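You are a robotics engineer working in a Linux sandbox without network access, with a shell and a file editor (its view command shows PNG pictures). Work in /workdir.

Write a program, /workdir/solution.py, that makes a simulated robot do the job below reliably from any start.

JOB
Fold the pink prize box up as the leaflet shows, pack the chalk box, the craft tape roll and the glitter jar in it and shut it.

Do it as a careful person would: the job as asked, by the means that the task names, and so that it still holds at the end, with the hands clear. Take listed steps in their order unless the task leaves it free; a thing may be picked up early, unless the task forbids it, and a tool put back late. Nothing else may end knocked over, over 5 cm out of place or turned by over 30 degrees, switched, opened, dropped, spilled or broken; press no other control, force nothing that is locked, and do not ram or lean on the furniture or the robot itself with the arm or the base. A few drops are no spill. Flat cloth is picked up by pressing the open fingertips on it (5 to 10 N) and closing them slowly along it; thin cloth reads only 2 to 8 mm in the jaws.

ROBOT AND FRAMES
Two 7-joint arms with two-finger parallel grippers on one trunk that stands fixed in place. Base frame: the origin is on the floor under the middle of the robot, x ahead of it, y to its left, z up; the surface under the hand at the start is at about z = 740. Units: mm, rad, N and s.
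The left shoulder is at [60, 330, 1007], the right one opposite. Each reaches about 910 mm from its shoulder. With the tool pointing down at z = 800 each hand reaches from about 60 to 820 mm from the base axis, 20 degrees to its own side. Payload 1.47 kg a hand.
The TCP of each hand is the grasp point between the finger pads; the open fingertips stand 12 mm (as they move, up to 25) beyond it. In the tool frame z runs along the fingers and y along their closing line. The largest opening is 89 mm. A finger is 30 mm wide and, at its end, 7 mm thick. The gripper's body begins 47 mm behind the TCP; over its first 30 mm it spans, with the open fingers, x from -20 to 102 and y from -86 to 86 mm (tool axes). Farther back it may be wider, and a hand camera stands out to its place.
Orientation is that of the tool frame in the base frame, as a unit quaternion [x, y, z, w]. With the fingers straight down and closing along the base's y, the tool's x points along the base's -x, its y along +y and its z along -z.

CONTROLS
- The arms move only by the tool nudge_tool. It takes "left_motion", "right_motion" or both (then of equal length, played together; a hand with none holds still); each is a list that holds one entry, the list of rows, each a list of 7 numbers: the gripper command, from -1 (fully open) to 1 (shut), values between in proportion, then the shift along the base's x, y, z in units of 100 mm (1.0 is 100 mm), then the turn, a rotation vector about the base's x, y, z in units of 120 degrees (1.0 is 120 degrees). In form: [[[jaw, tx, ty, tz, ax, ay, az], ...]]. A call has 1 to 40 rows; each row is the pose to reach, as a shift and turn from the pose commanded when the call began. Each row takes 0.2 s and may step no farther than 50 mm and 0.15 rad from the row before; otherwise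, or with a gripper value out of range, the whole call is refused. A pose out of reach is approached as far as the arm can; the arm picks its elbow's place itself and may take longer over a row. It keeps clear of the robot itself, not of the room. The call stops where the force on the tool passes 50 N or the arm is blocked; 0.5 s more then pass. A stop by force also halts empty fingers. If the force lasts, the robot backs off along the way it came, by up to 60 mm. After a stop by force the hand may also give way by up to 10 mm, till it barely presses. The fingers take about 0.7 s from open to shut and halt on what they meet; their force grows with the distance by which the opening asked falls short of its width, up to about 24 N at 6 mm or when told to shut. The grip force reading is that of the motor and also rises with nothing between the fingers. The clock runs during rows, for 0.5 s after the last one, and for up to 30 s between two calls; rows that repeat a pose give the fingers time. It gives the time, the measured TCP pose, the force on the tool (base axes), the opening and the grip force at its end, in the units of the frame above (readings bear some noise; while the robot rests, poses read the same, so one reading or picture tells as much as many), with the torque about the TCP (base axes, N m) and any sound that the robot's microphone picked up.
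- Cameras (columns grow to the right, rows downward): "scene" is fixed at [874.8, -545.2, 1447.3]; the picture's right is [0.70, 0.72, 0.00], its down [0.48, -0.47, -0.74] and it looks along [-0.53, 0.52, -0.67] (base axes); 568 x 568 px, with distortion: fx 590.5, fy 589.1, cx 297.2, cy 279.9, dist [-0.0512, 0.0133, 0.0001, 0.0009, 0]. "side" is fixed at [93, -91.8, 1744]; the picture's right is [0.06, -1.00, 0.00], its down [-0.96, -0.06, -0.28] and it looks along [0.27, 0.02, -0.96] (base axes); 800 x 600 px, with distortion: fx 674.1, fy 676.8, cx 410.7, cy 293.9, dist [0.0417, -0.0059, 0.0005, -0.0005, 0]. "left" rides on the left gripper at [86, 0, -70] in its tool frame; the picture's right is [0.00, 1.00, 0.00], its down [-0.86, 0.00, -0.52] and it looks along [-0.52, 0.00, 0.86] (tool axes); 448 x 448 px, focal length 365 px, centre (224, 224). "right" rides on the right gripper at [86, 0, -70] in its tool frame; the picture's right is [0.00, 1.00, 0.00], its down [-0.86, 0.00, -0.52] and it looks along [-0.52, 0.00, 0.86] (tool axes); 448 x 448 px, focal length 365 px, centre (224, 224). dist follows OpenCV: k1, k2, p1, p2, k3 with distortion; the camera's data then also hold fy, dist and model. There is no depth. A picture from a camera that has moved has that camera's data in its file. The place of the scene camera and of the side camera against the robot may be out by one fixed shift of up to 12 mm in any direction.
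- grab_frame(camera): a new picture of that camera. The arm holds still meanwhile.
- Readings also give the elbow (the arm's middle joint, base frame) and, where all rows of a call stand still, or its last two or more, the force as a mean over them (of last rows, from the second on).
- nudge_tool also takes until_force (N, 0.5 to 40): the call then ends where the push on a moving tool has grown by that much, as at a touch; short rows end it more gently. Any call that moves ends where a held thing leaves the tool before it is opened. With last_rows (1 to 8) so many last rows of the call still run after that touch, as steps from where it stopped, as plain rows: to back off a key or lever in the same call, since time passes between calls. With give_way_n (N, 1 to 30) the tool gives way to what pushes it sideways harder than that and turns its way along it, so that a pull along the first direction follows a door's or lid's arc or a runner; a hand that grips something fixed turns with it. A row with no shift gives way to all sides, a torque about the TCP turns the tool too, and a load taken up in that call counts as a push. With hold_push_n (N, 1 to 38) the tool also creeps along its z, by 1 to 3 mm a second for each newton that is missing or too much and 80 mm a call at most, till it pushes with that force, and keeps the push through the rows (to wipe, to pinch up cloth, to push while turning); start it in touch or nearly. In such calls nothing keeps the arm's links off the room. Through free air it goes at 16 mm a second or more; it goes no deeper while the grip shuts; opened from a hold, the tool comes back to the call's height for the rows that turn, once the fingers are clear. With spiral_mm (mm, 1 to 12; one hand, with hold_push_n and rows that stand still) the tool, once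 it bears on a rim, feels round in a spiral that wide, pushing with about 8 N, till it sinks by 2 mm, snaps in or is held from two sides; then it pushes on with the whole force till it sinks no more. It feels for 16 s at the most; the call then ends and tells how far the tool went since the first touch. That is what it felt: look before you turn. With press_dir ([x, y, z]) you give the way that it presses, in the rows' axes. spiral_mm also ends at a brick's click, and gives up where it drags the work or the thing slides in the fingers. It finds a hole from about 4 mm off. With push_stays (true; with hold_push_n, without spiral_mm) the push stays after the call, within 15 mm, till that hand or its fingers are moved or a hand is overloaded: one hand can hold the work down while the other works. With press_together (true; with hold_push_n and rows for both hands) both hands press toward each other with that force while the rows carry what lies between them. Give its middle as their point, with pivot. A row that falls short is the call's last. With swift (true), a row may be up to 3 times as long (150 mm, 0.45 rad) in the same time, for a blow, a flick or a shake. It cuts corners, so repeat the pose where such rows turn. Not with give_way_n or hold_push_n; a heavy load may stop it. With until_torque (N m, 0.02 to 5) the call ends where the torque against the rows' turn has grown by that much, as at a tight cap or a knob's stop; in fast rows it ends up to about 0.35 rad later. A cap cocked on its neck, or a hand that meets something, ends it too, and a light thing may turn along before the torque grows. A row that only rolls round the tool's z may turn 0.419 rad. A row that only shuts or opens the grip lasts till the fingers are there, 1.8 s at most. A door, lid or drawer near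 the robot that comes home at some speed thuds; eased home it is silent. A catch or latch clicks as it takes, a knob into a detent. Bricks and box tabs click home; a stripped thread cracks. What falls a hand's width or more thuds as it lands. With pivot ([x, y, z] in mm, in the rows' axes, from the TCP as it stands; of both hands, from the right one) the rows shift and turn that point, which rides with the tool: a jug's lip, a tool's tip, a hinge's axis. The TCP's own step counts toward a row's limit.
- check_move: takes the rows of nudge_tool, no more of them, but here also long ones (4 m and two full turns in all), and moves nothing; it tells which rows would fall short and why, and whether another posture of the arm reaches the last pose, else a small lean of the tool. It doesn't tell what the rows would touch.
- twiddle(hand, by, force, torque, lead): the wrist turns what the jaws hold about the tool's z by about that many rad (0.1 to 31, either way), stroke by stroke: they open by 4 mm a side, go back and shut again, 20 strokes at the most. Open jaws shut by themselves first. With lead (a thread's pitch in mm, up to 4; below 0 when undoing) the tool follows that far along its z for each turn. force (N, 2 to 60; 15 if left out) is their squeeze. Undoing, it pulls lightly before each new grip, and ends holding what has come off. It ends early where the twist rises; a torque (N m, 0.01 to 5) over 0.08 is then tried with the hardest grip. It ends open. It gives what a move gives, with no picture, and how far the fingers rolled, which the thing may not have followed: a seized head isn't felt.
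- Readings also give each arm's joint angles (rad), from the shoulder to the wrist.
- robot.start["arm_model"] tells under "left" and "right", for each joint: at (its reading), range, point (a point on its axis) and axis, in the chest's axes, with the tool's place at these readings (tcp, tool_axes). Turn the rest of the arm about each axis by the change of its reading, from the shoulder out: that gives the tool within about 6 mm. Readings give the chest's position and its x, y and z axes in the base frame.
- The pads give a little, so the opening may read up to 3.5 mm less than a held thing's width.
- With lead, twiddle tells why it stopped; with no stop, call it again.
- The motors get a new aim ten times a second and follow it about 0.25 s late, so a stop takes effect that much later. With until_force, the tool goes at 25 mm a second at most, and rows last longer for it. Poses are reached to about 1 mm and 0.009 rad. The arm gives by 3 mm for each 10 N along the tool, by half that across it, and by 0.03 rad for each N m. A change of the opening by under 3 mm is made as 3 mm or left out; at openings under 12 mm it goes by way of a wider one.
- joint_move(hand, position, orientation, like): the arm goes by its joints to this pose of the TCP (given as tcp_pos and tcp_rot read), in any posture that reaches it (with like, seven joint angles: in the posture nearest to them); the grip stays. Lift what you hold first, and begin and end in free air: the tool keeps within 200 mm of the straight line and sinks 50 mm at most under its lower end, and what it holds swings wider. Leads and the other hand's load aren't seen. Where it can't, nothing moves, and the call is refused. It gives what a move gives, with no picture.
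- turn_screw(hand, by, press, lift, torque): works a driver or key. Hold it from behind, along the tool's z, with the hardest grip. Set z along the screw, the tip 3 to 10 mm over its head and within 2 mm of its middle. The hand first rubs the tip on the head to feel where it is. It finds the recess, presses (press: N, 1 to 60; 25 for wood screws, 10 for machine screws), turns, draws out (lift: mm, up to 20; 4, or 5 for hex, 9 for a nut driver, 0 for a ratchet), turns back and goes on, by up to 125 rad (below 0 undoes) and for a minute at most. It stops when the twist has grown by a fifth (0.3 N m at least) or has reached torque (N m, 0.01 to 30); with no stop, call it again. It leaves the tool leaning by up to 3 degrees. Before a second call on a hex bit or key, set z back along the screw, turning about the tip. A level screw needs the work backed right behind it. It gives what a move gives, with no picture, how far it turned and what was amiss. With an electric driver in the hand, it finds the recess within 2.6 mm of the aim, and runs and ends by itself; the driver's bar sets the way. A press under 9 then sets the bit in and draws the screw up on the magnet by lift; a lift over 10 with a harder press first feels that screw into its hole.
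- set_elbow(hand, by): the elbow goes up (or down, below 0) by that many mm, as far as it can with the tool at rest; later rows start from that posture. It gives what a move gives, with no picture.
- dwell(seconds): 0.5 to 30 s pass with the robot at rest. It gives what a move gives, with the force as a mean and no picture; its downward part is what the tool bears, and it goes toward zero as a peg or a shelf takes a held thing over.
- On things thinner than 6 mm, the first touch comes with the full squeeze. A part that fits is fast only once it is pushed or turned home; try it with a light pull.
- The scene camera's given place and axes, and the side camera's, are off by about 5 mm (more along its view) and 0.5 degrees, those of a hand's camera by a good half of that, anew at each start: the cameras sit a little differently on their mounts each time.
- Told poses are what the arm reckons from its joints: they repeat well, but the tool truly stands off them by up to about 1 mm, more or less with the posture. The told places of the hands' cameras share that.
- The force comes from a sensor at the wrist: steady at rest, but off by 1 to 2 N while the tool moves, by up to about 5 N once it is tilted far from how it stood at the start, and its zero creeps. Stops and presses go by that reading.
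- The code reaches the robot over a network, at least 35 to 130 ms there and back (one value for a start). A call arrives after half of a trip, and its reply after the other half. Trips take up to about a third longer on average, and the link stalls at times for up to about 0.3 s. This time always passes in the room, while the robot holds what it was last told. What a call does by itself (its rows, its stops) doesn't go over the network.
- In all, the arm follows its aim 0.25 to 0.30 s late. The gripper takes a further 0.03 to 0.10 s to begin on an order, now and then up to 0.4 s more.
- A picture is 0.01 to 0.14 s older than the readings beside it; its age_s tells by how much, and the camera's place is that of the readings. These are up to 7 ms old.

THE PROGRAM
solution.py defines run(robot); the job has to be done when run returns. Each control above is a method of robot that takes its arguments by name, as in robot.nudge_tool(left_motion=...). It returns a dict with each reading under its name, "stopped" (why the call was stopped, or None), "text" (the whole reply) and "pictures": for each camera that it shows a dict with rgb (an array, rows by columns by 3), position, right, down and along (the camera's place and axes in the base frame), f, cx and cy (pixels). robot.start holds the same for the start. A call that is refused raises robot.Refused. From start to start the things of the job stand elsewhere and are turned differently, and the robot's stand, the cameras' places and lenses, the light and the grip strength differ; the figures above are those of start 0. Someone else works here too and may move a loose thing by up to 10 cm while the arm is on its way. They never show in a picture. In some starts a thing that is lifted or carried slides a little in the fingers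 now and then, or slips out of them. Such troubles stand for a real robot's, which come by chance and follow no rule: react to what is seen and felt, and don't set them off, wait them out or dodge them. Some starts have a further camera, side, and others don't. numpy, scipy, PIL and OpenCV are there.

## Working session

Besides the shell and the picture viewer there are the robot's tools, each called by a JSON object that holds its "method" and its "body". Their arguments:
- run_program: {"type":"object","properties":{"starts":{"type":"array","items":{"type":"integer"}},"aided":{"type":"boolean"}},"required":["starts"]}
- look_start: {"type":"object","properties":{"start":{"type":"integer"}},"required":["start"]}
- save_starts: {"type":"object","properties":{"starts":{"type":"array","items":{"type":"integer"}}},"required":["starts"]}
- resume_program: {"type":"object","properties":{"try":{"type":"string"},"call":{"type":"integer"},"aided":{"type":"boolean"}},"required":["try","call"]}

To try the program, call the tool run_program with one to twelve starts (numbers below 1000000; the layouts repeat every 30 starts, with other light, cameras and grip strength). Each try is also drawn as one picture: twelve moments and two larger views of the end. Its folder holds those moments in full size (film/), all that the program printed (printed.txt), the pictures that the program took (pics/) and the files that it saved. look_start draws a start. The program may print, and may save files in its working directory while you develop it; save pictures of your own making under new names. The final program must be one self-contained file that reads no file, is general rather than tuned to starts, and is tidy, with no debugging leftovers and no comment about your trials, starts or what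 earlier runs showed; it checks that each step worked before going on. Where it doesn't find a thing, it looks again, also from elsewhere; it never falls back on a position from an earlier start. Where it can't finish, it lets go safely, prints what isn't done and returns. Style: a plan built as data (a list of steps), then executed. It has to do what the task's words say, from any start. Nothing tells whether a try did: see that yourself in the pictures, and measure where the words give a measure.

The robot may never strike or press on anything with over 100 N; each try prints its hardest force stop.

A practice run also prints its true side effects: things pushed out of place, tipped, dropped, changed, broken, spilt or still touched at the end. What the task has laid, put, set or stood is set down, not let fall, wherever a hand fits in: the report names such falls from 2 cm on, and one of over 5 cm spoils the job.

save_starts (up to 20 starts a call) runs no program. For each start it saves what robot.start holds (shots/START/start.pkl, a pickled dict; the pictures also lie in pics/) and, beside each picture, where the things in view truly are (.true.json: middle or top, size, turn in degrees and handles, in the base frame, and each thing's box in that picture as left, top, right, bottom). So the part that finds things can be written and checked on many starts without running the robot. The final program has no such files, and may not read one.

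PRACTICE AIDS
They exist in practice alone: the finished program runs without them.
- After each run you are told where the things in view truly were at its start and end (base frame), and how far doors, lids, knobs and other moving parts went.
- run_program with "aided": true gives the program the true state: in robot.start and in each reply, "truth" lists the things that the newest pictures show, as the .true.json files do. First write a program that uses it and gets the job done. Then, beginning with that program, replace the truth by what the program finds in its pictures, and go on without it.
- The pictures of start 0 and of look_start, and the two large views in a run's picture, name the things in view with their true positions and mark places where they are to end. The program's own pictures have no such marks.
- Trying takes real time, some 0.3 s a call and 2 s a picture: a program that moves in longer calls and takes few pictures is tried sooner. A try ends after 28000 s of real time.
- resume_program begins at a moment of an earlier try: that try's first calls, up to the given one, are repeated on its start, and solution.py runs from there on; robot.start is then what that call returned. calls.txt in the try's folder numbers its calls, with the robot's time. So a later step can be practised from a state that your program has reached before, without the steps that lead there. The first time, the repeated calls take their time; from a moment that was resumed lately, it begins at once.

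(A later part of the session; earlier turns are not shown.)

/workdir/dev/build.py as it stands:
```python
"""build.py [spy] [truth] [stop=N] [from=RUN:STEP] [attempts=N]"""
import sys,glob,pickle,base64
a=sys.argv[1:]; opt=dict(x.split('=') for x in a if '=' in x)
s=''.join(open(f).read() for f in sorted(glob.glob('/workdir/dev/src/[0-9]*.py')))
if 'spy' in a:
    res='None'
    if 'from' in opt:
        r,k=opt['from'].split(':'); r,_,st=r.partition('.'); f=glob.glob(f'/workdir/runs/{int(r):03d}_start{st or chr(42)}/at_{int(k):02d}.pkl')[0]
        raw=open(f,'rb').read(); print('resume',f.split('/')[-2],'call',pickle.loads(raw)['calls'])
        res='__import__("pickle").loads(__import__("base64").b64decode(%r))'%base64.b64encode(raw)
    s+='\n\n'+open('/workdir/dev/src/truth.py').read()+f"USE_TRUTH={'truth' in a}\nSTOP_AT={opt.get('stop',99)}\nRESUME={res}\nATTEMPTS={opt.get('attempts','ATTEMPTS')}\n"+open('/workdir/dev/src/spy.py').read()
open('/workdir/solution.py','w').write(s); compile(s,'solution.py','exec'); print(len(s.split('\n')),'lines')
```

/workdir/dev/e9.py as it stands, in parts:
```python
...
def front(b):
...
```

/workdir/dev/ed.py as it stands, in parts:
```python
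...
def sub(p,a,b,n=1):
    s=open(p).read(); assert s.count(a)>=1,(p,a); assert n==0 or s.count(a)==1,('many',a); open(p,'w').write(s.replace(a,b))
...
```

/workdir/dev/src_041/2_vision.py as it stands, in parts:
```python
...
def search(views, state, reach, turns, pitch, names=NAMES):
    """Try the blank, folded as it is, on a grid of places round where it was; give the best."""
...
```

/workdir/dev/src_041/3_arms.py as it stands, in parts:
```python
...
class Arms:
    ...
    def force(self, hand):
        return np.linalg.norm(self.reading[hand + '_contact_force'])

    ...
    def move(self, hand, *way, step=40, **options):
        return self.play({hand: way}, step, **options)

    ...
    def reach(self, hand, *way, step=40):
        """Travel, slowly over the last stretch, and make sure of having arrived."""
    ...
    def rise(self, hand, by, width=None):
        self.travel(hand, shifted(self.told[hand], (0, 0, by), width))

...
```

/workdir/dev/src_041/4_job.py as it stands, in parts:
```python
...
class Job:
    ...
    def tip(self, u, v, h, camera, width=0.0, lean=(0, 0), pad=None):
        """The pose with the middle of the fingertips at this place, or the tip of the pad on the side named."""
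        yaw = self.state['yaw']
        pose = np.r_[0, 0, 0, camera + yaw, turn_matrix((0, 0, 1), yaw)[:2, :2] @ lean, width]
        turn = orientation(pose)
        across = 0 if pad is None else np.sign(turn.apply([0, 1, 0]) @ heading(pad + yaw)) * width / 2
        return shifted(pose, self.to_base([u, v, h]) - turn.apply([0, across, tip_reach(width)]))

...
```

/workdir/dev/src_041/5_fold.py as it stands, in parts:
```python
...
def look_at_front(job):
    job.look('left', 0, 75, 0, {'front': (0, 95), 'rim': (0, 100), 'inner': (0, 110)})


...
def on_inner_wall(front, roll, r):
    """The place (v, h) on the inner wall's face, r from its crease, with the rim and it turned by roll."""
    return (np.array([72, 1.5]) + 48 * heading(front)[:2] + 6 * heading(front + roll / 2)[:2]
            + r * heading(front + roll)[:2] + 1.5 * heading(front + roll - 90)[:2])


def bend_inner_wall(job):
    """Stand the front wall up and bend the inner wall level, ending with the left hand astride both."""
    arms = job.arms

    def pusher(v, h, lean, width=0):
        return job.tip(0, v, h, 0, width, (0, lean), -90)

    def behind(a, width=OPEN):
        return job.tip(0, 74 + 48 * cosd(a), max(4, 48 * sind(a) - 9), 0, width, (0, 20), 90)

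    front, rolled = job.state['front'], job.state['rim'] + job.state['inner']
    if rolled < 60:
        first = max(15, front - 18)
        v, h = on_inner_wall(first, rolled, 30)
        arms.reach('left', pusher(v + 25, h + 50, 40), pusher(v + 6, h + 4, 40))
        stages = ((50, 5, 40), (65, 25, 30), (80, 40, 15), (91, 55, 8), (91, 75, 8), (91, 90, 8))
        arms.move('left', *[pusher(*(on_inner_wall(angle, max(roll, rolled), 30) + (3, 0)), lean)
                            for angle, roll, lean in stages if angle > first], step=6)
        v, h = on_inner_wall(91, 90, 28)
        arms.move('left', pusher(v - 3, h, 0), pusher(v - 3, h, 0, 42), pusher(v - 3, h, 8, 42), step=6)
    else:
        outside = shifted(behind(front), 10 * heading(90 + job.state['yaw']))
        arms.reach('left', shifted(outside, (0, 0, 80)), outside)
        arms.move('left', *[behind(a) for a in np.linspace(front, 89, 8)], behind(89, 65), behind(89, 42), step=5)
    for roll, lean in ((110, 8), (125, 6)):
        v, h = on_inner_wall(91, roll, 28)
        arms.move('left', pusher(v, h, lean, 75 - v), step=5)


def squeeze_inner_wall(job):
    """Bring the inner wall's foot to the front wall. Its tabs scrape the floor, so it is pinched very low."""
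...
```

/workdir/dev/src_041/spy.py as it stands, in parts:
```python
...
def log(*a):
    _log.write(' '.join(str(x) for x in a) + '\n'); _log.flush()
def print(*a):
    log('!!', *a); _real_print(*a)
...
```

```bash
cd /workdir; sed -n '/^== 7 /,/^== 9 /p' runs/041_start36/log.txt | cut -c1-250 | head -70; echo; echo NORMAL; sed -n '/^== 8 /,/^== 9 /p' runs/041_start38/log.txt | cut -c1-250 | head -30
```

```text
== 7 fold the front wall up try 0 call 148 t=313
#149 let_go:715 rise:583 r(-4.2,-110.2,68.1) F(0,0,-0) w59 |  stopped in row 3 (right hand): the held thing left
#150 let_go:715 rise:583 r(-0.7,-109.6,92.7) F(0,0,-1) w59 | 
#151 _spy_look:1550 look:671 l(-0.6,75.0,160.4) F(0,-0,-0) w89 | 
   look#152 err(-0.8,0.7,0.4) a0.84
#153 raise_fro:971 l(-0.0,200.0,150.1) F(1,0,-1) w51 | 
#154 raise_fro:973 pinch_sid:944 r(86.2,-27.4,24.3) F(0,0,-0) w36 | 
#155 raise_fro:973 pinch_sid:945 r(86.7,-28.2,23.7) F(0,0,-0) w3 g25 | SF=90 ~=418,-97,1.0
#156 let_go:713 set_width:586 r(86.7,-28.2,23.7) F(0,0,-0) w32 | SF=87
#157 let_go:715 rise:583 r(86.2,-28.4,108.2) F(1,1,-1) w32 | ~=418,-97,0.5
#158 raise_fro:975 pinch_sid:944 r(-86.5,-27.6,23.7) F(0,-0,-0) w35 | ~=418,-97,1.0
#159 raise_fro:975 pinch_sid:945 r(-85.5,-27.9,23.9) F(0,0,-0) w3 g25 | SN=90 ~=419,-97,0.5
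#160 raise_fro:976 r(-85.7,-35.1,35.1) F(1,1,1) w3 g25 | B=-1 lid=1 rock=14 ~=419,-98,1.0
#161 raise_fro:977 l(-0.3,186.9,102.8) F(1,0,-1) w51 | ~=419,-98,0.5
#162 raise_fro:978 l(0.4,137.5,52.7) F(0,-0,-1) w51 | ~=419,-98,1.0
#163 raise_fro:980 l(0.7,123.7,53.2) F(0,3,-1) w8 r(-86.1,-28.4,24.3) F(0,-2,-0) w3 g25 | B=0 F=35 T=8 I=7 rock=0 ~=419,-99,0.5
#164 raise_fro:982 l(0.9,67.1,73.1) F(0,1,1) w8 | F=86 T=5 I=4 ~=419,-97,0.5
#165 raise_fro:983 dwell:605 | F=87
#166 raise_fro:984 l(0.5,114.0,61.0) F(1,0,-0) w30 | F=49 T=1 I=1 ~=419,-97,1.0
#167 raise_fro:985 l(0.5,147.2,108.3) F(0,0,-0) w30 | 
#168 _spy_look:1550 look:671 l(0.4,75.2,159.7) F(0,0,0) w88 | 
   look#169 err(-0.5,0.5,0.1) a0.84 F=50/49 fN=93/89
   -> miss -15.3
== 8 roll the inner wall over and lock it try 0 call 169 t=356
#170 roll_inne:1053 bend_inne:1012 l(0.0,149.8,48.9) F(1,0,-0) w0 g23 | 
#171 roll_inne:1053 bend_inne:1014 l(1.0,40.0,57.3) F(-0,3,4) w0 g22 | F=91 T=66 I=12 fF=93 fN=92 ~=419,-100,0.0
#172 roll_inne:1053 bend_inne:1017 l(0.0,56.2,53.7) F(-0,-1,3) w42 | F=84 T=79 I=10 fF=89 fN=89 ~=419,-97,1.0
#173 roll_inne:1053 bend_inne:1024 l(0.1,56.0,48.9) F(-3,3,12) w38 g5 | SF=88 F=91 T=81 I=9 fF=97 fN=91
#174 roll_inne:1053 bend_inne:1024 l(0.3,57.5,47.0) F(-8,7,22) w36 g9 | SF=89 T=84 I=11 fN=97
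#175 roll_inne:1054 squeeze_i:1034 l(0.9,59.3,43.9) F(-0,0,3) w30 | T=85 I=24 fF=93 fN=92 ~=419,-98,0.5 stopped in row 6 (left hand): the force on the tool passed its limit at 54 N (the readings are from after the stop); the commanded pose is now the
!! roll the inner wall over and lock it: a hand met something
#176 stand_cle:734 rise:583 l(0.6,60.0,122.8) F(0,0,0) w30 | F=52 T=46 I=14 fF=89 fN=89 ~=420,-98,1.0
#177 let_go:713 set_width:586 r(-85.0,-26.0,23.5) F(1,-0,-0) w32 | SN=88
#178 let_go:715 rise:583 r(-85.6,-26.6,107.8) F(0,0,-0) w32 | SF=87 ~=420,-98,0.5
#179 stand_cle:734 rise:583 r(-85.8,-26.5,127.6) F(0,0,-0) w32 | 
#180 stand_cle:736 park:725 l(78.0,262.1,218.8) F(0,0,0) w50 | ~=420,-98,1.0
#181 stand_cle:736 park:725 r(78.7,-356.0,219.2) F(0,0,0) w50 | lid=0 ~=420,-98,0.5
#182 refit:742 l(-0.1,131.2,220.9) F(0,0,-0) w89 | 
#184 refit:742 r(-0.1,-199.8,219.8) F(-0,-0,0) w89 | ~=420,-98,1.0
== 8 roll the inner wall over and lock it try 1 call 185 t=391
#186 _spy_look:1550 look:671 l(0.8,75.0,159.9) F(0,-0,0) w89 | ~=420,-98,0.5
   look#187 err(0.1,0.8,0.4) a0.64 F=77/52 T=0/46 I=1/14 fN=93/89
#188 roll_inne:1050 pinch_sid:944 r(-86.2,-27.7,23.8) F(0,0,-0) w36 | ~=420,-98,1.0
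#189 roll_inne:1050 pinch_sid:945 r(-86.4,-27.6,23.7) F(0,0,-0) w3 g24 | SN=90 ~=420,-97,1.0
#190 roll_inne:1053 bend_inne:1012 l(-0.1,122.2,76.7) F(1,0,-0) w0 g23 | ~=421,-97,1.0
#191 roll_inne:1053 bend_inne:1014 l(0.4,39.4,55.4) F(1,-0,2) w0 g23 | F=79 T=75 I=22 ~=420,-97,1.0
#192 roll_inne:1053 bend_inne:1017 l(-0.0,56.4,54.6) F(-2,1,7) w42 | F=76 T=77 I=20 ~=421,-97,1.0
#193 roll_inne:1053 bend_inne:1024 l(0.2,57.3,46.6) F(-4,3,10) w38 g4 | SF=88 F=91 T=76 fF=95 fN=91
#194 roll_inne:1053 bend_inne:1024 l(1.4,59.1,42.3) F(-3,4,11) w36 g5 | SF=89 T=84 I=25 fN=95
#195 roll_inne:1054 squeeze_i:1034 l(2.5,63.5,21.9) F(-7,16,23) w40 g18 | SF=90 T=96 I=60 fF=92 fN=92 ~=421,-99,0.5
#196 roll_inne:1054 squeeze_i:1036 l(3.0,63.1,18.5) F(-4,1,20) w42 g17 | 
#197 roll_inne:1054 squeeze_i:1039 l(2.9,63.2,18.6) F(-4,10,18) w42 g17 | 
#198 roll_inne:1054 squeeze_i:1036 l(2.1,59.0,13.1) F(0,-10,12) w34 g16 | F=90 T=97 I=61 fF=90 fN=90 ~=421,-96,1.0
#199 roll_inne:1054 squeeze_i:1039 l(1.8,59.2,11.8) F(-0,-1,9) w35 | 
#200 roll_inne:1054 squeeze_i:1036 l(-0.8,62.3,11.5) F(-2,-8,6) w33 g16 | F=89 T=96 I=63 ~=419,-93,2.0
#201 roll_inne:1054 squeeze_i:1039 l(-0.2,60.0,13.5) F(-1,-0,6) w34 g3 | I=58 ~=420,-94,2.0
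#202 roll_inne:1054 squeeze_i:1036 l(0.3,59.4,8.8) F(-1,-9,10) w30 g12 | I=63 ~=419,-93,2.0
#203 roll_inne:1054 squeeze_i:1039 l(0.9,59.9,8.1) F(0,-1,5) w36 g4 | ~=419,-94,2.5
#204 roll_inne:1054 squeeze_i:1042 l(-0.3,68.3,60.7) F(1,0,1) w31 | SF=87 F=62 T=65 I=39 fF=89 fN=89 ~=420,-97,1.0 stopped in row 3 (left hand): the held thing left 
#205 roll_inne:1054 squeeze_i:1042 l(0.3,69.0,80.1) F(0,0,0) w30 | F=52 T=57 I=36 ~=420,-97,1.5
#206 _spy_look:1550 look:671 l(-0.5,50.0,159.8) F(-0,0,0) w89 | ~=420,-97,1.0
   look#207 err(-0.1,-0.1,0.3) a0.61 F=53/52 T=84/57 I=94/36 fN=95/89
#208 _spy_look:1550 look:671 l(-0.0,74.2,160.4) F(-0,0,0) w89 | 
   look#209 err(-0.5,-11.1,0.4) a0.66 F=28/52 T=97/57 I=25/36
   -> miss 1.0
== 8 roll the inner wall over and lock it try 2 call 209 t=440
#210 roll_inne:1053 bend_inne:1020 l(0.4,83.8,28.6) F(0,0,-0) w89 | 
#211 roll_inne:1053 bend_inne:1021 l(0.4,58.2,45.2) F(1,7,0) w43 | B=-2 SN=91 F=91 T=60 I=37 fF=95 fN=95 rock=2 ~=420,-101,0.0
#212 roll_inne:1053 bend_inne:1024 l(1.6,61.4,40.0) F(0,2,-1) w35 | B=-1 T=71 I=44 fN=91 rock=1 ~=420,-102,0.0 stopped in row 2 (left hand): the held thing left 
#213 roll_inne:1053 bend_inne:1024 l(1.2,59.7,40.2) F(2,5,-2) w35 | fN=90 ~=420,-103,0.0

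NORMAL
== 8 roll the inner wall over and lock it try 0 call 168 t=361
#169 roll_inne:1053 bend_inne:1012 l(0.3,148.8,50.1) F(0,0,-1) w0 g20 | ~=414,-160,1.0
#170 roll_inne:1053 bend_inne:1014 l(1.3,41.1,57.6) F(0,3,4) w0 g19 | SN=89 F=91 T=66 I=12 fF=92 fN=91 ~=415,-164,0.0
#171 roll_inne:1053 bend_inne:1017 l(-0.2,56.9,53.3) F(-0,-0,2) w43 | SN=90 F=85 T=78 I=10 fF=89 fN=89 ~=415,-161,0.5
#172 roll_inne:1053 bend_inne:1024 l(1.0,57.0,44.3) F(1,0,3) w34 | SF=89 F=88 T=90 fF=93 fN=90
#173 roll_inne:1053 bend_inne:1024 l(0.6,57.7,39.4) F(-0,0,6) w32 | SF=90 T=97 I=13 fF=91
#174 roll_inne:1054 squeeze_i:1034 l(0.2,58.4,13.6) F(0,-2,3) w31 | F=89 I=51 fF=90 ~=414,-160,1.0
#175 roll_inne:1054 squeeze_i:1036 l(0.1,65.2,8.7) F(-1,-2,5) w18 g22 | T=79 I=88 ~=414,-159,1.0
#176 roll_inne:1054 squeeze_i:1039 l(-0.3,61.3,8.0) F(1,-1,1) w31 | F=88 T=83 I=73 ~=414,-160,1.5
#177 roll_inne:1054 squeeze_i:1036 l(0.2,69.0,3.2) F(0,-0,3) w9 g12 | SF=89 F=90 T=71 I=109 ~=414,-160,1.0
#178 roll_inne:1054 squeeze_i:1039 l(-0.0,61.7,5.1) F(0,0,-0) w30 | T=77 I=102
#179 roll_inne:1054 squeeze_i:1042 l(0.1,69.1,80.3) F(0,0,0) w30 | 
#180 _spy_look:1550 look:671 l(-0.5,51.4,160.0) F(0,0,-0) w89 | 
   look#181 err(1.9,-0.6,-0.2) a0.92 F=89/90 T=85/77 I=95/102
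#182 roll_inne:1060 l(0.6,67.0,61.9) F(0,0,-0) w0 g20 | T=78 I=101
#183 roll_inne:1061 touch:590 l(-0.1,67.0,51.5) F(-0,0,1) w0 g20 | T=81 I=98 heard: click, click
#184 roll_inne:1062 push:594 l(-0.1,65.8,50.7) F(-5,5,14) w0 g19 | F=91 T=82 I=97 fF=91
#185 roll_inne:1063 push:594 l(-0.1,65.6,50.2) F(-6,6,20) w0 g20 | T=86 I=93 ~=414,-161,1.0
#186 roll_inne:1064 rise:583 l(0.5,67.7,78.7) F(0,0,0) w0 g19 | F=89 fF=90 ~=414,-160,1.0
   -> miss 0.0
== 9 bring the tray within reach of both hands try 0 call 186 t=396
```

```bash
cd /workdir; cat dev/src/spy.py | head -120; cat dev/src/1_model.py
```

```text
# ======================= dev spy =======================
import pickle, inspect, time as _time, traceback
_log = open('log.txt', 'w')
_real_print = print
def log(*a):
    _log.write(' '.join(str(x) for x in a) + '\n'); _log.flush()
def print(*a):
    log('!!', *a); _real_print(*a)
_STD = ('stops so far', 't:', 'left_', 'right_', 'chest', 'left joints', 'right joints')
S = {'true': None, 'calls': 0, 'job': None, 'shown': {}, 'items': {}, 'pics': 0}
def _f(v, k=0): return '(' + ','.join(f'{x:.{k}f}' for x in v) + ')'
def _take(res):
    tr = res.get('truth')
    if tr:
        S['true'] = true_state(tr, S['true'])
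        S['fresh'] = [TRUE_NAMES[n] for n in [t['name'].replace('pink prize box ', '') for t in tr] if n in TRUE_NAMES]
        for t in tr:
            if t['name'] in [i.name for i in ITEMS]: S['items'][t['name']] = t
def _changes():
    T = S['true']
    if not T or 'x' not in T: return ''
    o = {SHORT[n]: f'{T[n] + 0.01:.0f}'.replace('-0', '0') for n in SHORT}
    o['~'] = '%.0f,%.0f,%.1f' % (T['x'], T['y'], round(T['yaw'] * 2) / 2)
    for n, t in S['items'].items(): o[n[:2]] = '%d,%d,%d,t%d' % (*t['centre'], t['tilt'])
    out = ' '.join(f'{k}={v}' for k, v in o.items() if v != S['shown'].get(k, '0'))
    S['shown'].update(o)
    return out
class Spy:
    def __init__(s, robot):
        s.r = robot; s.start = robot.start; s.Refused = robot.Refused; _take(robot.start)
    def __getattr__(s, name):
        def call(**kw):
            res = getattr(s.r, name)(**kw)
            S['calls'] += 1; _take(res); job = S['job']
            if name == 'grab_frame':
                S['pic'] = res['pictures'][kw['camera']]
                return res
            fr = [f for f in inspect.stack()[1:9] if f.function not in ('play', 'move', 'travel', 'reach', 'call', '<dictcomp>', '<listcomp>')]
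            where = ' '.join(f'{f.function[:9]}:{f.lineno}' for f in fr[:2][::-1] if f.function not in ('carry_out', 'run', 'act'))
            extra = [l[:(50 if 'held thing' in l else 260)] for l in res['text'].split('\n') if not l.startswith(_STD) and 'as much as was asked' not in l]
            hs = [h for h in HANDS if h + '_motion' in kw or kw.get('hand') == h]
            parts = []
            for h in hs:
                R = Rotation.from_quat(res[h + '_tcp_rot']); w = res[h + '_gripper_width']
                tip = job.to_box(np.array(res[h + '_tcp_pos']) + R.apply([0, 0, tip_reach(w)]))
                g = res[h + '_grip_force']
                parts.append(f"{h[0]}{_f(tip, 1)} F{_f(res[h + '_contact_force'])} w{w:.0f}" + (f' g{g:.0f}' if g > 3 else '') + (f" el{res[h + '_elbow'][2]:.0f}" if res[h + '_elbow'][2] < 1180 else ''))
            log(f"#{S['calls']} {where}", *parts, '|', _changes(), *extra)
            return res
        return call
_view, _look = Job.view, Job.look
def _spy_view(job, camera):
    v = _view(job, camera)
    S['pics'] += 1
    n = f"v_{S['calls']:03d}_{camera}"
    pickle.dump({'pic': S['pic'], 'res': {k: x for k, x in job.arms.reading.items() if k not in ('pictures', 'arm_model')}, 'true': S['true'], 'items': dict(S['items']), 'state': dict(job.state), 'play': dict(job.play), 'gains': job.gains[camera], 'mount': job.mounts[camera], 'ranges': S.get('ranges')}, open(n + '.pkl', 'wb'))
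    S['view'] = v
    return v
def _report(job, ranges):
    T, st = S['true'], job.state
    if T and 'x' in T:
        log(f"   look#{S['calls']} err{_f([st[k] - T[k] for k in ('x', 'y', 'yaw')], 1)} a{agreement([S['view']], st):.2f}", *[f'{SHORT[n]}={st[n]:.0f}/{T[n]:.0f}' for n in SHORT if n in (ranges or {}) or (abs(st[n] - T[n]) > 2.5 and n in S['fresh'])])
    else:
        log(f"   look#{S['calls']} at{_f([st[k] for k in ('x', 'y', 'yaw')], 1)} a{agreement([S['view']], st):.2f}", *[f'{SHORT[n]}={st[n]:.0f}' for n in SHORT if n in (ranges or {})])
def _spy_look(job, hand, u, v, camera, *guesses, height=160):
    S['ranges'] = guesses
    ranges = {k: x for g in guesses for k, x in g.items() if isinstance(x, tuple)}
    try:
        _look(job, hand, u, v, camera, *guesses, height=height)
    except Trouble:
        log('   look failed')
        if not (USE_TRUTH and S['true']): raise
    finally:
        S['ranges'] = None
        _report(job, ranges)
    if USE_TRUTH and S['true']:
        job.state.update({k: x for k, x in S['true'].items() if k in ('x', 'y', 'yaw', 'floor') or k in S['fresh']})
Job.view, Job.look = _spy_view, _spy_look
_init = Job.__init__
def _spy_init(job, robot):
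    _init(job, robot); S['job'] = job
    if RESUME:
        for k, x in RESUME['job'].items(): setattr(job, k, x)
        job.sightings = {i: Sighting(*RESUME['seen'][i.name]) for i in ITEMS if i.name in RESUME['seen']}
        job.arms.told = RESUME['told']; S['calls'] = RESUME['calls']; S['true'] = RESUME['true']
        del PLAN[:RESUME['step']]
Job.__init__ = _spy_init
_ALL = list(PLAN)
def _wrap(step):
    def act(job, *a):
        if job.attempt == 0:
            d = {'job': {k: getattr(job, k) for k in ('gains', 'mounts', 'state', 'play', 'posts', 'overfold')}, 'seen': {i.name: tuple(s) for i, s in job.sightings.items()}, 'told': job.arms.told, 'calls': S['calls'], 'true': S['true'], 'step': _ALL.index(step)}
            pickle.dump(d, open(f'at_{_ALL.index(step):02d}.pkl', 'wb'))
            if _ALL.index(step) >= STOP_AT: raise SystemExit
        log(f"== {_ALL.index(step)} {step.words} try {job.attempt} call {S['calls']} t={job.arms.reading['t']:.0f}")
        m = step.action(job, *a)
        if _ALL.index(step) == 0:
            _report(job, None); log('   z', round(job.state['z'], 1), *[_f(job.mounts[h], 2) for h in HANDS])
        log(f'   -> miss {m:.1f}')
        return m
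    return step._replace(action=act)
PLAN[:] = [_wrap(s) for s in PLAN]
find_blank = PLAN[0].action
_run = run
def run(robot):
    try: _run(Spy(robot))
    except SystemExit: pass
    except Exception:
        log(traceback.format_exc()); raise
    log('END', _changes(), S['calls'], 'calls', S['pics'], 'pics')
"""Fold the pink prize box, pack the chalk box, the tape roll and the glitter jar, and shut it.

Lengths are in mm and angles in degrees. Most places are given in the box frame: its origin is under
the middle of the box's floor, u runs across the blank away from the robot, v runs from the lid toward
the front wall and h is the height over the board. Azimuths turn from u toward v.
"""
from collections import namedtuple
from contextlib import suppress

import cv2
import numpy as np
from scipy.spatial.transform import Rotation

NEAR, FAR = -1, 1
BACK, FRONT = -1, 1
TABLE_Z = 740.0
BOARD = 8.0
CARD = 3.0


class Trouble(Exception):
    """An attempt at a step cannot go on."""


def sind(angle):
    return np.sin(np.radians(angle))


def cosd(angle):
    return np.cos(np.radians(angle))


def heading(azimuth):
    return np.array([cosd(azimuth), sind(azimuth), 0.0])


def wrap(angle, period=360):
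    return (angle + period / 2) % period - period / 2


def turn_matrix(axis, angle):
    x, y, z = axis
    cross = np.array([[0, -z, y], [z, 0, -x], [-y, x, 0]])
    return np.eye(3) + sind(angle) * cross + (1 - cosd(angle)) * cross @ cross


# ---------------------------------------------------------------------------------------------------
# The blank: convex panels as they lie flat, each hinged to its parent.

Panel = namedtuple('Panel', 'parent hinge outward outline level', defaults=[CARD / 2])


def side_name(side):
    return 'near side' if side == NEAR else 'far side'


def ear_name(side, end):
    return f"{'near' if side == NEAR else 'far'} {'back' if end == BACK else 'front'} ear"


def wing_name(side):
    return 'near wing' if side == NEAR else 'far wing'


def blank_panels():
    def strip(v0, v1, half0, half1):
        return [(-half0, v0), (half0, v0), (half1, v1), (-half1, v1)]

    panels = {
        'floor': Panel(None, (0, -71.2), 90, strip(-72, 72, 86.5, 86.5), 0.7),
        'front': Panel('floor', (0, 71.2), 90, strip(72, 120, 86.8, 86.8), 0.7),
        'rim': Panel('front', (0, 120), 90, strip(120, 126, 82.7, 82.7)),
        'inner': Panel('rim', (0, 126), 90, strip(126, 169.8, 82.7, 80.2)),
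        'back': Panel(None, (0, -71.2), -90, strip(-72, -120, 85.7, 85.7), 0.7),
        'lid': Panel('back', (0, -120), -90, strip(-120, -252.5, 81.5, 81.5)),
        'flap': Panel('lid', (0, -252.5), -90, strip(-252.5, -290.5, 76.6, 65.1)),
    }
    wall = [(86.5, -68), (133.4, -68), (133.4, 68), (86.5, 68)]
    wing = [(81.5, -125), (91.5, -128), (102, -137.6), (112.3, -152.3), (120.8, -167.7), (120.8, -230), (81.5, -244)]
    tab = [(30, 169.8), (63, 169.8), (62, 174.1), (31, 174.1)]
    slot = [(29.1, 62.7), (64.9, 62.7), (64.9, 66.8), (29.1, 66.8)]
    for side in (NEAR, FAR):
        def mirrored(outline, end=FRONT):
            return [(side * u, end * v) for u, v in outline]

        panels[side_name(side)] = Panel('floor', (side * 86.5, 0), 90 - 90 * side, mirrored(wall))
        panels[wing_name(side)] = Panel('lid', (side * 81.5, 0), 90 - 90 * side, mirrored(wing))
        panels[f'tab {side}'] = Panel('inner', (0, 169.8), 90, mirrored(tab))
        panels[f'slot {side}'] = Panel('floor', (0, 0), 90, mirrored(slot))
        for end, tip in ((BACK, 123.5), (FRONT, 127.2)):
            ear = [(88.9, 68.5), (131.4, 68.5), (131.4, tip - 18), (121.4, tip), (88.9, tip)]
            panels[ear_name(side, end)] = Panel(side_name(side), (0, end * 68.5), end * 90, mirrored(ear, end))
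    return panels


PANELS = blank_panels()
PLACE = ('x', 'y', 'z', 'yaw')


def panel_frames(state):
    """Turn and shift that carry each flat panel to where it is; state holds PLACE and the fold angles."""
    frames = {None: (turn_matrix((0, 0, 1), state['yaw']), np.array([state['x'], state['y'], state['z']]))}
    for name, panel in PANELS.items():
        fold = turn_matrix(heading(panel.outward - 90), state[name])
        hinge = np.array([*panel.hinge, panel.level])
        turn, shift = frames[panel.parent]
        frames[name] = turn @ fold, shift + turn @ (hinge - fold @ hinge)
    return frames


def carried_by(name):
    """The panel and all that hang on it."""
    return [name] + [n for child, panel in PANELS.items() if panel.parent == name for n in carried_by(child)]


CLEAR, PINK, CUT, HIDDEN = range(4)
MOST_FACES = 9
Shape = namedtuple('Shape', 'normals offsets kinds points tangents')


def panel_shape(name):
    """The faces of a flat panel, and points with their tangents along its cut and creased edges."""
    panel = PANELS[name]
    creases = [panel] + [p for p in PANELS.values() if p.parent == name]
    outline = np.array([(*corner, 0.0) for corner in panel.outline])
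    hole = name.startswith('slot')
    faces = [((0, 0, 1), CARD + 0.01 * hole, CUT if hole else PINK), ((0, 0, -1), -0.01 * hole, PINK)]
    points, tangents = [], []
    for a, b in zip(outline, np.roll(outline, -1, axis=0)):
        length = np.linalg.norm(b - a)
        tangent = (b - a) / length
        normal = np.cross(tangent, (0, 0, 1))
        normal *= np.sign(normal @ (a - outline.mean(axis=0)))
        creased = any(abs((np.array([a, b]) - (*p.hinge, 0)) @ heading(p.outward)).max() < 1 for p in creases)
        grown = 0.2 * CARD if creased else 0
        faces.append((normal, normal @ a + grown, PINK if creased else CUT))
        count = max(1, int(length // 6))
        for share in (np.arange(count) + 0.5) / count:
            for height in (0, CARD)[hole:]:
                points.append(a + share * (b - a) + grown * normal + (0, 0, height))
                tangents.append(tangent)
    faces += [faces[0]] * (MOST_FACES - len(faces))
    return Shape(*(np.array(column) for column in (*zip(*faces), points, tangents)))


SHAPES = {name: panel_shape(name) for name in PANELS}


def hand_solids(position, turn, width):
    """Roomy boxes round the fingers, body and camera of a hand, as (normals, offsets, kinds)."""
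    half = width / 2
    boxes = [((-19, half - 3, -35), (19, half + 17, 29)), ((-19, -half - 17, -35), (19, 3 - half, 29)),
             ((-16, -half - 45, -65), (16, half + 45, -15)), ((-42, -58, -300), (42, 58, -44)),
             ((66, -20, -100), (106, 20, -50)), ((-60, -20, -120), (0, 20, -68))]
    normals = np.vstack([turn.T, -turn.T, [turn[:, 0]] * (MOST_FACES - 6)])
    return [(normals, np.r_[high, np.negative(low), [high[0]] * (MOST_FACES - 6)] + normals @ position,
             np.full(MOST_FACES, HIDDEN)) for low, high in boxes]


def cast(solids, origin, rays):
    """What each ray meets first among convex solids, and how far off."""
    kind, reach = np.full(len(rays), CLEAR), np.full(len(rays), np.inf)
    for normals, offsets, kinds in solids:
        slope = rays @ normals.T
        slope[slope == 0] = 1e-12
        crossing = (offsets - normals @ origin) / slope
        entering = np.where(slope < 0, crossing, -np.inf)
        enter, leave = entering.max(axis=1), np.where(slope > 0, crossing, np.inf).min(axis=1)
        hit = (enter > 0) & (enter < leave) & (enter < reach)
        kind[hit], reach[hit] = kinds[entering[hit].argmax(axis=1)], enter[hit]
    return kind, reach
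```

```bash
cd /workdir; cat > dev/rs.py <<'E'
"""rs.py RUN... : the roll step at a glance"""
import sys,glob,re
for f in [f for r in sys.argv[1:] for f in sorted(glob.glob(f'/workdir/runs/{int(r.partition(".")[0]):03d}_start{r.partition(".")[2] or chr(42)}/log.txt'))]:
    st={}; on=False; out=[]; err=''
    for l in open(f):
        if l.startswith('=='):
            if l.startswith('== 8') and 'try 0' in l: on=True; out.append('SF%s fF%s fN%s F%s %s'%(st.get('SF'),st.get('fF'),st.get('fN'),st.get('F'),err))
            elif on: break
        if l.startswith('   look#'):
            m=re.search(r'err(\(.*?\))',l); err=m[1] if m else ''
        if l.startswith('#'):
            for k,v in re.findall(r' (\w+)=(-?\d+)',l.partition('|')[2]): st[k]=v
            if on and ('bend_inne' in l or 'squeeze_i' in l):
                m=re.search(r'l\((.*?),(.*?),(.*?)\) F\((.*?)\) w(\d+)',l)
                if 'bend' in l and int(m[5])>20: out.append(f"[{float(m[2])+int(m[5])/2:.0f} z{m[4].split(',')[2]} F{st['F']} {int(st['T'])+int(st['I'])} {st['fF']}/{st['fN']}]")
                elif 'squeeze' in l: out.append('w'+m[5])
    if out: print(f.split('/')[-2][:3]+'.'+f.split('/')[-2][9:],*out)
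E
python3 dev/rs.py 37 39 41
```

```text
037.10 SF87 fF87 fN89 F50 (-0.4,-2.0,-0.2) [78 z4 F86 89 89/89] [75 z4 F90 99 92/90] [74 z6 F90 107 92/90] w32 w32 w20 w30 w9 w30 w30
037.11 SF87 fF88 fN88 F50 (1.0,-1.9,-0.8) [76 z3 F87 87 90/89] [73 z6 F90 89 94/90] [74 z2 F90 106 93/90] [74 z5 F90 110 93/90] w31 w31 w21 w30 w10 w30 w30
037.15 SF86 fF88 fN88 F49 (0.2,-0.8,-0.3) [77 z3 F85 88 89/89] [74 z4 F89 99 93/90] [74 z5 F89 110 92/90] w32 w13 w30 w9 w30 w30
037.18 SF88 fF89 fN88 F49 (0.3,0.4,0.2) [77 z3 F84 90 89/89] [74 z14 F91 89 94/90] [74 z4 F91 108 93/93] [74 z7 F91 113 92/92] w31 w9 w30 w30
037.5 SF86 fF88 fN89 F50 (0.5,-1.7,-0.3) [77 z3 F87 87 92/89] [75 z2 F89 100 93/90] [74 z5 F89 109 92/90] w30 w18 w30 w9 w30 w30
037.9 SF87 fF89 fN87 F49 (1.1,-0.1,-0.3) [78 z3 F86 88 89/89] [73 z4 F89 101 93/90] [74 z6 F89 110 92/90] w31 w20 w30 w9 w30 w30
039.0 SF87 fF89 fN89 F49 (-0.7,-0.2,-0.1) [76 z3 F89 84 91/90] [73 z3 F89 99 91/90] [72 z3 F91 107 92/90] [72 z5 F91 111 91/90] w32 w19 w30 w9 w30 w30
039.1 SF87 fF87 fN89 F50 (-0.6,-1.4,-0.3) [78 z3 F89 84 91/90] [74 z4 F90 96 92/90] [74 z6 F91 110 92/90] w30 w19 w31 w9 w30 w30
039.12 SF87 fF87 fN89 F50 (1.0,-1.7,0.1) [78 z3 F87 87 89/89] [74 z7 F91 88 94/90] [73 z2 F91 107 92/90] [74 z6 F91 111 92/90] w32 w20 w31 w9 w30 w30
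039.16 SF88 fF88 fN88 F50 (1.3,-1.4,-0.2) [77 z2 F87 88 89/89] [73 z4 F91 98 93/90] [73 z4 F91 110 92/90] w31 w20 w31 w9 w30 w30
039.19 SF87 fF88 fN90 F49 (-0.3,-1.5,-0.1) [76 z3 F87 87 90/90] [74 z4 F91 98 94/90] [74 z2 F91 107 93/90] [74 z5 F90 110 92/90] w30 w24 w30 w18 w30 w9 w30 w30
039.2 SF88 fF88 fN89 F49 (-0.5,-0.6,-0.1) [76 z3 F87 87 89/89] [74 z3 F89 101 91/90] [74 z6 F88 110 90/90] w30 w14 w30 w9 w30 w30
039.21 SF88 fF88 fN89 F50 (0.3,-1.4,-0.1) [77 z3 F87 87 89/89] [74 z3 F89 97 92/90] [74 z2 F89 108 91/90] [74 z5 F90 110 91/90] w31 w18 w30 w9 w30 w30
039.23 SF85 fF88 fN90 F50 (-0.5,-1.3,0.2) [77 z2 F90 83 97/90] [74 z3 F89 97 96/90] [73 z5 F91 107 94/90] w32 w21 w30 w9 w30 w30
039.26 SF86 fF90 fN87 F49 (1.0,-0.9,-0.7) [77 z2 F89 84 93/90] [73 z3 F90 98 94/90] [72 z2 F91 107 94/90] [73 z5 F91 111 93/90] w32 w21 w30 w10 w30 w30
039.28 SF87 fF87 fN90 F50 (-1.1,-1.6,-0.5) [77 z3 F88 86 90/90] [74 z4 F90 98 93/90] [73 z6 F91 109 92/90] w31 w23 w30 w13 w30 w9 w30 w30
039.4 SF87 fF89 fN88 F48 (-0.2,-0.8,-0.5) [76 z3 F86 88 89/89] [74 z2 F90 97 94/90] [74 z3 F89 99 91/90] [74 z6 F89 109 90/90] w32 w19 w30 w9 w30 w30
039.7 SF87 fF89 fN89 F49 (-1.0,-0.2,-0.1) [76 z3 F88 85 91/90] [73 z3 F88 99 92/90] [74 z4 F87 102 91/90] [74 z4 F87 110 90/90] [74 z7 F88 114 90/90] w32 w18 w30 w9 w30 w30
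041.33 SF87 fF88 fN88 F49 (-0.2,0.3,-0.1) [77 z3 F89 84 91/90] [73 z3 F89 99 92/90] [73 z6 F88 110 90/90] w30 w9 w30 w30
041.36 SF87 fF89 fN89 F49 (-0.5,0.5,0.1) [77 z3 F84 89 89/89] [75 z12 F91 90 97/91] [76 z22 F91 95 97/97] w30
041.38 SF87 fF89 fN87 F49 (1.2,-0.8,-0.2) [78 z2 F85 88 89/89] [74 z3 F88 100 93/90] [74 z6 F88 110 91/90] w31 w18 w31 w9 w30 w30
041.43 SF87 fF89 fN88 F49 (0.3,-0.3,-0.0) [78 z3 F87 86 90/89] [75 z4 F88 100 92/90] [73 z6 F89 110 92/90] w32 w20 w31 w9 w30 w30
041.44 SF86 fF89 fN89 F49 (0.3,0.1,-0.2) [77 z3 F88 86 92/90] [73 z4 F90 99 94/90] [74 z5 F89 109 92/90] w31 w19 w31 w9 w30 w30
041.47 SF88 fF88 fN90 F49 (-0.6,-2.5,0.1) [78 z2 F87 86 89/90] [74 z3 F90 97 92/91] [74 z2 F90 108 92/90] [74 z5 F90 112 91/90] w31 w18 w30 w9 w30 w30
041.50 SF86 fF89 fN88 F49 (1.4,0.1,-0.6) [76 z2 F86 87 91/89] [74 z4 F89 99 93/90] [74 z4 F90 107 93/90] [74 z6 F90 112 92/90] w31 w16 w31 w10 w30 w30
041.52 SF87 fF88 fN89 F50 (-1.2,-2.1,-0.0) [77 z3 F88 86 89/90] [74 z5 F91 93 93/91] [74 z6 F91 107 92/90] w31 w20 w30 w9 w30 w30
041.54 SF87 fF88 fN88 F50 (0.5,-0.4,-0.5) [76 z3 F90 82 94/90] [74 z4 F88 100 91/90] [73 z2 F90 108 92/90] [73 z6 F90 111 92/90] w31 w17 w31 w9 w30 w30
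041.55 SF87 fF87 fN88 F49 (-0.8,-0.7,-0.1) [77 z3 F88 85 90/90] [73 z4 F90 100 93/90] [73 z5 F90 108 93/90] w31 w20 w30 w9 w30 w30
041.57 SF87 fF87 fN89 F50 (0.6,-1.9,-0.5) [76 z2 F89 86 91/90] [74 z4 F90 98 93/90] [74 z2 F91 107 92/90] [74 z6 F91 111 92/90] w31 w15 w30 w9 w30 w30
041.59 SF88 fF89 fN88 F49 (-1.1,-1.4,0.0) [76 z3 F86 88 89/89] [74 z14 F91 88 94/91] [73 z4 F91 105 92/90] [74 z5 F91 111 91/90] w31 w12 w30 w30
```

```bash
cd /workdir; cat > dev/ss.py <<'E'
"""ss.py RUN... : the sides' angles at the start of each step"""
import sys,glob,re
for f in [f for r in sys.argv[1:] for f in sorted(glob.glob(f'/workdir/runs/{int(r.partition(".")[0]):03d}_start{r.partition(".")[2] or chr(42)}/log.txt'))]:
    st={}; mx={}; out=[]
    for l in open(f):
        if l.startswith('=='):
            k=int(l.split()[1])
            if k in (2,3,5,7,8): out.append(f"{k}:{st.get('SN')}/{st.get('SF')}")
            if k>8: break
        if l.startswith('#'):
            for k,v in re.findall(r' (\w+)=(-?\d+)',l.partition('|')[2]): st[k]=v; mx[k]=max(mx.get(k,0),int(v))
    print(f.split('/')[-2][:3]+'.'+f.split('/')[-2][9:],mx.get('SN'),mx.get('SF'),*out)
E
python3 dev/ss.py 39 41; sed -n '/^== 2 /,/^== 3 /p' runs/041_start36/log.txt | cut -c1-170 | tail -16
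```

```text
039.0 147 146 2:87/None 3:87/87 5:83/82 7:80/83 8:90/87
039.1 146 146 2:87/None 3:87/87 5:83/82 7:81/82 8:90/87
039.12 146 147 2:87/None 3:87/87 5:84/83 7:84/82 8:90/87
039.16 147 147 2:88/None 3:88/87 5:85/82 7:80/84 8:90/88
039.19 145 146 2:86/None 3:86/87 5:83/84 7:84/84 8:89/87
039.2 147 147 2:87/None 3:87/87 5:84/83 7:82/85 8:90/88
039.21 146 147 2:87/None 3:87/87 5:83/83 7:84/84 8:90/88
039.23 146 147 2:87/None 3:87/87 5:84/84 7:84/85 8:90/85
039.26 147 152 2:87/None 2:87/85 3:87/90 5:84/86 7:84/86 8:90/86
039.28 147 147 2:88/None 3:88/87 5:85/81 7:85/84 8:90/87
039.4 147 146 2:88/None 3:88/87 5:84/84 7:81/84 8:90/87
039.7 145 145 2:87/None 3:87/86 5:83/83 7:84/83 8:90/87
041.33 147 146 2:87/None 3:87/87 5:84/82 7:82/82 8:90/87
041.36 146 146 2:87/None 3:87/87 5:85/83 7:84/82 8:90/87 8:88/87 8:90/87
041.38 147 146 2:87/None 3:87/87 5:84/81 7:83/84 8:90/87
041.43 147 146 2:87/None 3:87/87 5:83/83 7:83/83 8:90/87
041.44 147 145 2:87/None 3:87/86 5:85/82 7:84/84 8:90/86
041.47 145 147 2:86/None 3:86/87 5:83/83 7:81/82 8:90/88
041.50 147 144 2:87/None 2:87/86 3:87/86 5:84/82 7:83/82 8:90/86
041.52 147 146 2:87/None 3:87/87 5:83/83 7:83/83 8:90/87
041.54 147 145 2:88/None 3:88/86 5:84/82 7:83/83 8:90/87
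041.55 146 146 2:87/None 3:87/87 5:84/84 7:82/83 8:90/87
041.57 146 146 2:87/None 3:87/87 5:84/83 7:84/83 8:90/87
041.59 147 147 2:87/None 3:87/87 5:85/83 7:83/84 8:90/88
#71 fold_flat:874 r(108.1,10.1,7.1) F(-0,-0,0) w70 | 
#72 fold_flat:875 r(99.2,10.2,7.9) F(-0,0,0) w70 | 
#73 lift_edge:822 push:594 r(91.0,10.2,11.4) F(5,1,2) w71 g4 | SF=26
#74 lift_edge:826 push:594 r(84.5,9.9,21.3) F(6,-0,2) w71 g4 | SF=41
#75 lift_edge:826 push:594 r(75.7,10.0,30.3) F(5,-0,2) w71 g3 | SF=56
#76 fold_flat:880 r(55.7,10.2,38.7) F(4,0,-1) w71 | SF=82
#77 fold_flat:886 r(38.8,-11.6,27.5) F(4,-2,7) w37 | bF=-6 SF=138 fF=-6 ~=414,-94,0.5
#78 fold_flat:887 insist:602 r(37.5,-11.6,25.8) F(3,-2,10) w37 | bF=-14 SF=141 fF=-14
#79 fold_flat:887 insist:602 r(37.2,-11.5,24.8) F(3,-2,12) w37 | bF=-18 SF=143 fF=-18
#80 fold_flat:888 dwell:605 | bF=-26 SF=146 fF=-26
#81 fold_flat:890 r(80.1,-12.2,35.6) F(-0,0,0) w36 | bF=-12 SF=87 fF=-12
#82 fold_flat:891 r(83.6,-12.0,79.2) F(-0,0,-0) w36 | 
#83 _spy_look:1550 look:671 r(21.9,-124.9,159.5) F(-0,0,-1) w89 | ~=415,-94,0.5
   look#84 err(1.1,-1.0,0.1) a0.97 bF=-12/-12 SF=86/86 fF=0/-12
   -> miss -0.5
== 3 fold the far back ear in try 0 call 84 t=157
```

```bash
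cd /workdir/dev; cat ed.py; python3 - <<'E'
from ed import *
sub(F,'''def bend_inner_wall(job):
    """Stand the front wall up and bend the inner wall level, ending with the left hand astride both."""
    arms = job.arms

    def pusher(v, h, lean, width=0):
        return job.tip(0, v, h, 0, width, (0, lean), -90)

''','''def inner_pad(job, v, h, lean, width=0):
    """The left hand with the tip of its inner pad at this place over the middle of the front."""
    return job.tip(0, v, h, 0, width, (0, lean), -90)


def level_inner_wall(job):
    """Stand the front wall up and bend the inner wall level, ending with the left hand astride both."""
    arms = job.arms

''')
sub(F,"arms.reach('left', pusher(v + 25, h + 50, 40), pusher(v + 6, h + 4, 40))","arms.reach('left', inner_pad(job, v + 25, h + 50, 40), inner_pad(job, v + 6, h + 4, 40))")
sub(F,"*[pusher(*(on_inner_wall(angle","*[inner_pad(job, *(on_inner_wall(angle")
sub(F,"arms.move('left', pusher(v - 3, h, 0), pusher(v - 3, h, 0, 42), pusher(v - 3, h, 8, 42), step=6)",
      "arms.move('left', *[inner_pad(job, v - 3, h, *stance) for stance in ((0, 0), (0, 42), (8, 42))], step=6)")
sub(F,'''    for roll, lean in ((110, 8), (125, 6)):
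        v, h = on_inner_wall(91, roll, 28)
        arms.move('left', pusher(v, h, lean, 75 - v), step=5)
''','''

def lower_inner_wall(job):
    """Push the inner wall down past the ears, anew if it lands on their tops. Gives whether it went."""
    arms = job.arms
    for outside in (75, 77.5, 74, 79):
        for roll, lean in ((110, 8), (125, 6)):
            v, h = on_inner_wall(91, roll, 28)
            arms.move('left', inner_pad(job, v, h, lean, outside - v), step=5)
        if arms.force('left') < 11:
            return True
        v, h = on_inner_wall(91, 80, 28)
        arms.move('left', inner_pad(job, v, h, 8, 42), step=5)
    arms.rise('left', 60)
    return False
''')
sub(F,'''        bend_inner_wall(job)
        squeeze_inner_wall(job)
''','''        level_inner_wall(job)
        if not lower_inner_wall(job):
            look_at_front(job)
            return 1
        squeeze_inner_wall(job)
''')
E
cd ..; python3 dev/build.py spy attempts=3 from=41.36:8 stop=9
```

```text
V='/workdir/dev/src/2_vision.py'; J='/workdir/dev/src/4_job.py'; L='/workdir/dev/src/6_lid.py'; P='/workdir/dev/src/7_pack.py'; F='/workdir/dev/src/5_fold.py'
M='/workdir/dev/src/1_model.py'; A='/workdir/dev/src/3_arms.py'; PL='/workdir/dev/src/8_plan.py'; S='/workdir/dev/src/spy.py'
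def sub(p,a,b,n=1):
    s=open(p).read(); assert s.count(a)>=1,(p,a); assert n==0 or s.count(a)==1,('many',a); open(p,'w').write(s.replace(a,b))
def cut(p,start,end,new):
    """replace from start up to (not including) end"""
    s=open(p).read(); a=s.index(start); b=s.index(end,a+1) if end else len(s); open(p,'w').write(s[:a]+new+s[b:])
resume 041_start36 call 169
1609 lines
```

{"method": "resume_program", "body": {"try": "041_start36", "call": 169, "aided": true}}

```text
start 36: the program ran to its end; ended at 389 s after 17 calls; force stops 0; side effects: prize right side is still touched; picture: runs/042_start36/film.png
truly, at the start (base frame, mm): pink prize box middle [410.0, -93.0, 749.0], turned -180.0 degrees; chalk box middle [462.0, 210.0, 758.0], turned 153.0 degrees; pink prize box inside top [410.0, -95.0, 751.0], turned -180.0 degrees; craft tape roll middle [275.0, 74.0, 758.0], turned -143.0 degrees; glitter jar middle [571.0, 183.0, 760.0], turned -80.0 degrees; pink prize box back wall middle [410.0, -189.0, 749.0], turned to -0.0 degrees (shut 90.0, open 0.0); pink prize box left back ear middle [521.0, -188.0, 749.0], turned to 0.0 degrees (shut 90.0, open 0.0); project board middle [410.0, -105.0, 744.0], turned -90.0 degrees; pink prize box lid middle [410.0, -279.0, 749.0], turned to 0.0 degrees (shut 90.0, open 0.0); pink prize box inner wall middle [410.0, 57.0, 749.0], turned to 0.0 degrees (shut 90.0, open 0.0); pink prize box right back ear middle [300.0, -188.0, 749.0], turned to 0.0 degrees (shut 90.0, open 0.0); pink prize box left side middle [521.0, -93.0, 749.0], turned to 0.0 degrees (shut 90.0, open 0.0); pink prize box left lid wing middle [510.0, -282.0, 749.0], turned to 0.0 degrees (shut 90.0, open 0.0);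 pink prize box wall top middle [410.0, 30.0, 749.0], turned to -0.0 degrees (shut 90.0, open 0.0); pink prize box right side middle [299.0, -93.0, 749.0], turned to 0.0 degrees (shut 90.0, open 0.0); pink prize box right lid wing middle [310.0, -282.0, 749.0], turned to 0.0 degrees (shut 90.0, open 0.0)
truly, at the end (base frame, mm): pink prize box middle [418.0, -97.0, 750.0], turned -179.0 degrees; chalk box middle [464.0, 209.0, 758.0], turned 153.0 degrees; pink prize box inside top [418.0, -99.0, 751.0], turned -179.0 degrees; craft tape roll middle [277.0, 73.0, 758.0], turned -143.0 degrees; glitter jar middle [573.0, 182.0, 760.0], turned -81.0 degrees; pink prize box right side middle [332.0, -98.0, 774.0], turned to 90.0 degrees (shut 90.0, open 0.0); pink prize box right back ear middle [360.0, -167.0, 774.0], turned to 88.9 degrees (shut 90.0, open 0.0); pink prize box wall top middle [417.0, -28.0, 798.0], turned to 86.5 degrees (shut 90.0, open 0.0); pink prize box inner wall middle [417.0, -32.0, 774.0], turned to 92.6 degrees (shut 90.0, open 0.0); pink prize box front wall middle [417.0, -25.0, 774.0], turned to 89.4 degrees (shut 90.0, open 0.0); pink prize box left front ear middle [475.0, -27.0, 774.0], turned to 89.6 degrees (shut 90.0, open 0.0); pink prize box right front ear middle [360.0, -30.0, 774.0], turned to 89.6 degrees (shut 90.0, open 0.0); project board middle [412.0, -106.0, 744.0], turned -90.0 degrees; pink prize box back wall middle [420.0, -193.0, 750.0], turned to -0.2 degrees (shut 90.0, open 0.0); pink prize box left side middle [505.0, -95.0, 774.0], turned to 89.1 degrees (shut 90.0, open 0.0); pink prize box left back ear middle [480.0, -165.0, 774.0], turned to 88.7 degrees (shut 90.0, open 0.0)
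truly, parts that move: pink prize box back wall turns from 90 (shut) to 0 (open) degrees: -0 at the start, -0.2 to 12.7 on the way, -0.2 at the end; pink prize box left back ear turns from 90 (shut) to 0 (open) degrees: 0 at the start, -26.3 to 150.2 on the way, 88.7 at the end; pink prize box lid turns from 90 (shut) to 0 (open) degrees: 0 at the start, 0 to 1.1 on the way, 1.1 at the end; pink prize box inner wall turns from 90 (shut) to 0 (open) degrees: 0 at the start, 0 to 108.5 on the way, 92.6 at the end; pink prize box right back ear turns from 90 (shut) to 0 (open) degrees: 0 at the start, -27.9 to 149.9 on the way, 88.9 at the end; pink prize box left side turns from 90 (shut) to 0 (open) degrees: 0 at the start, 0 to 145.5 on the way, 89.1 at the end; pink prize box left lid wing turns from 90 (shut) to 0 (open) degrees: 0 at the start, 0 to 0.1 on the way, 0.1 at the end; pink prize box wall top turns from 90 (shut) to 0 (open) degrees: -0 at the start, -0 to 97.7 on the way, 86.5 at the end
```

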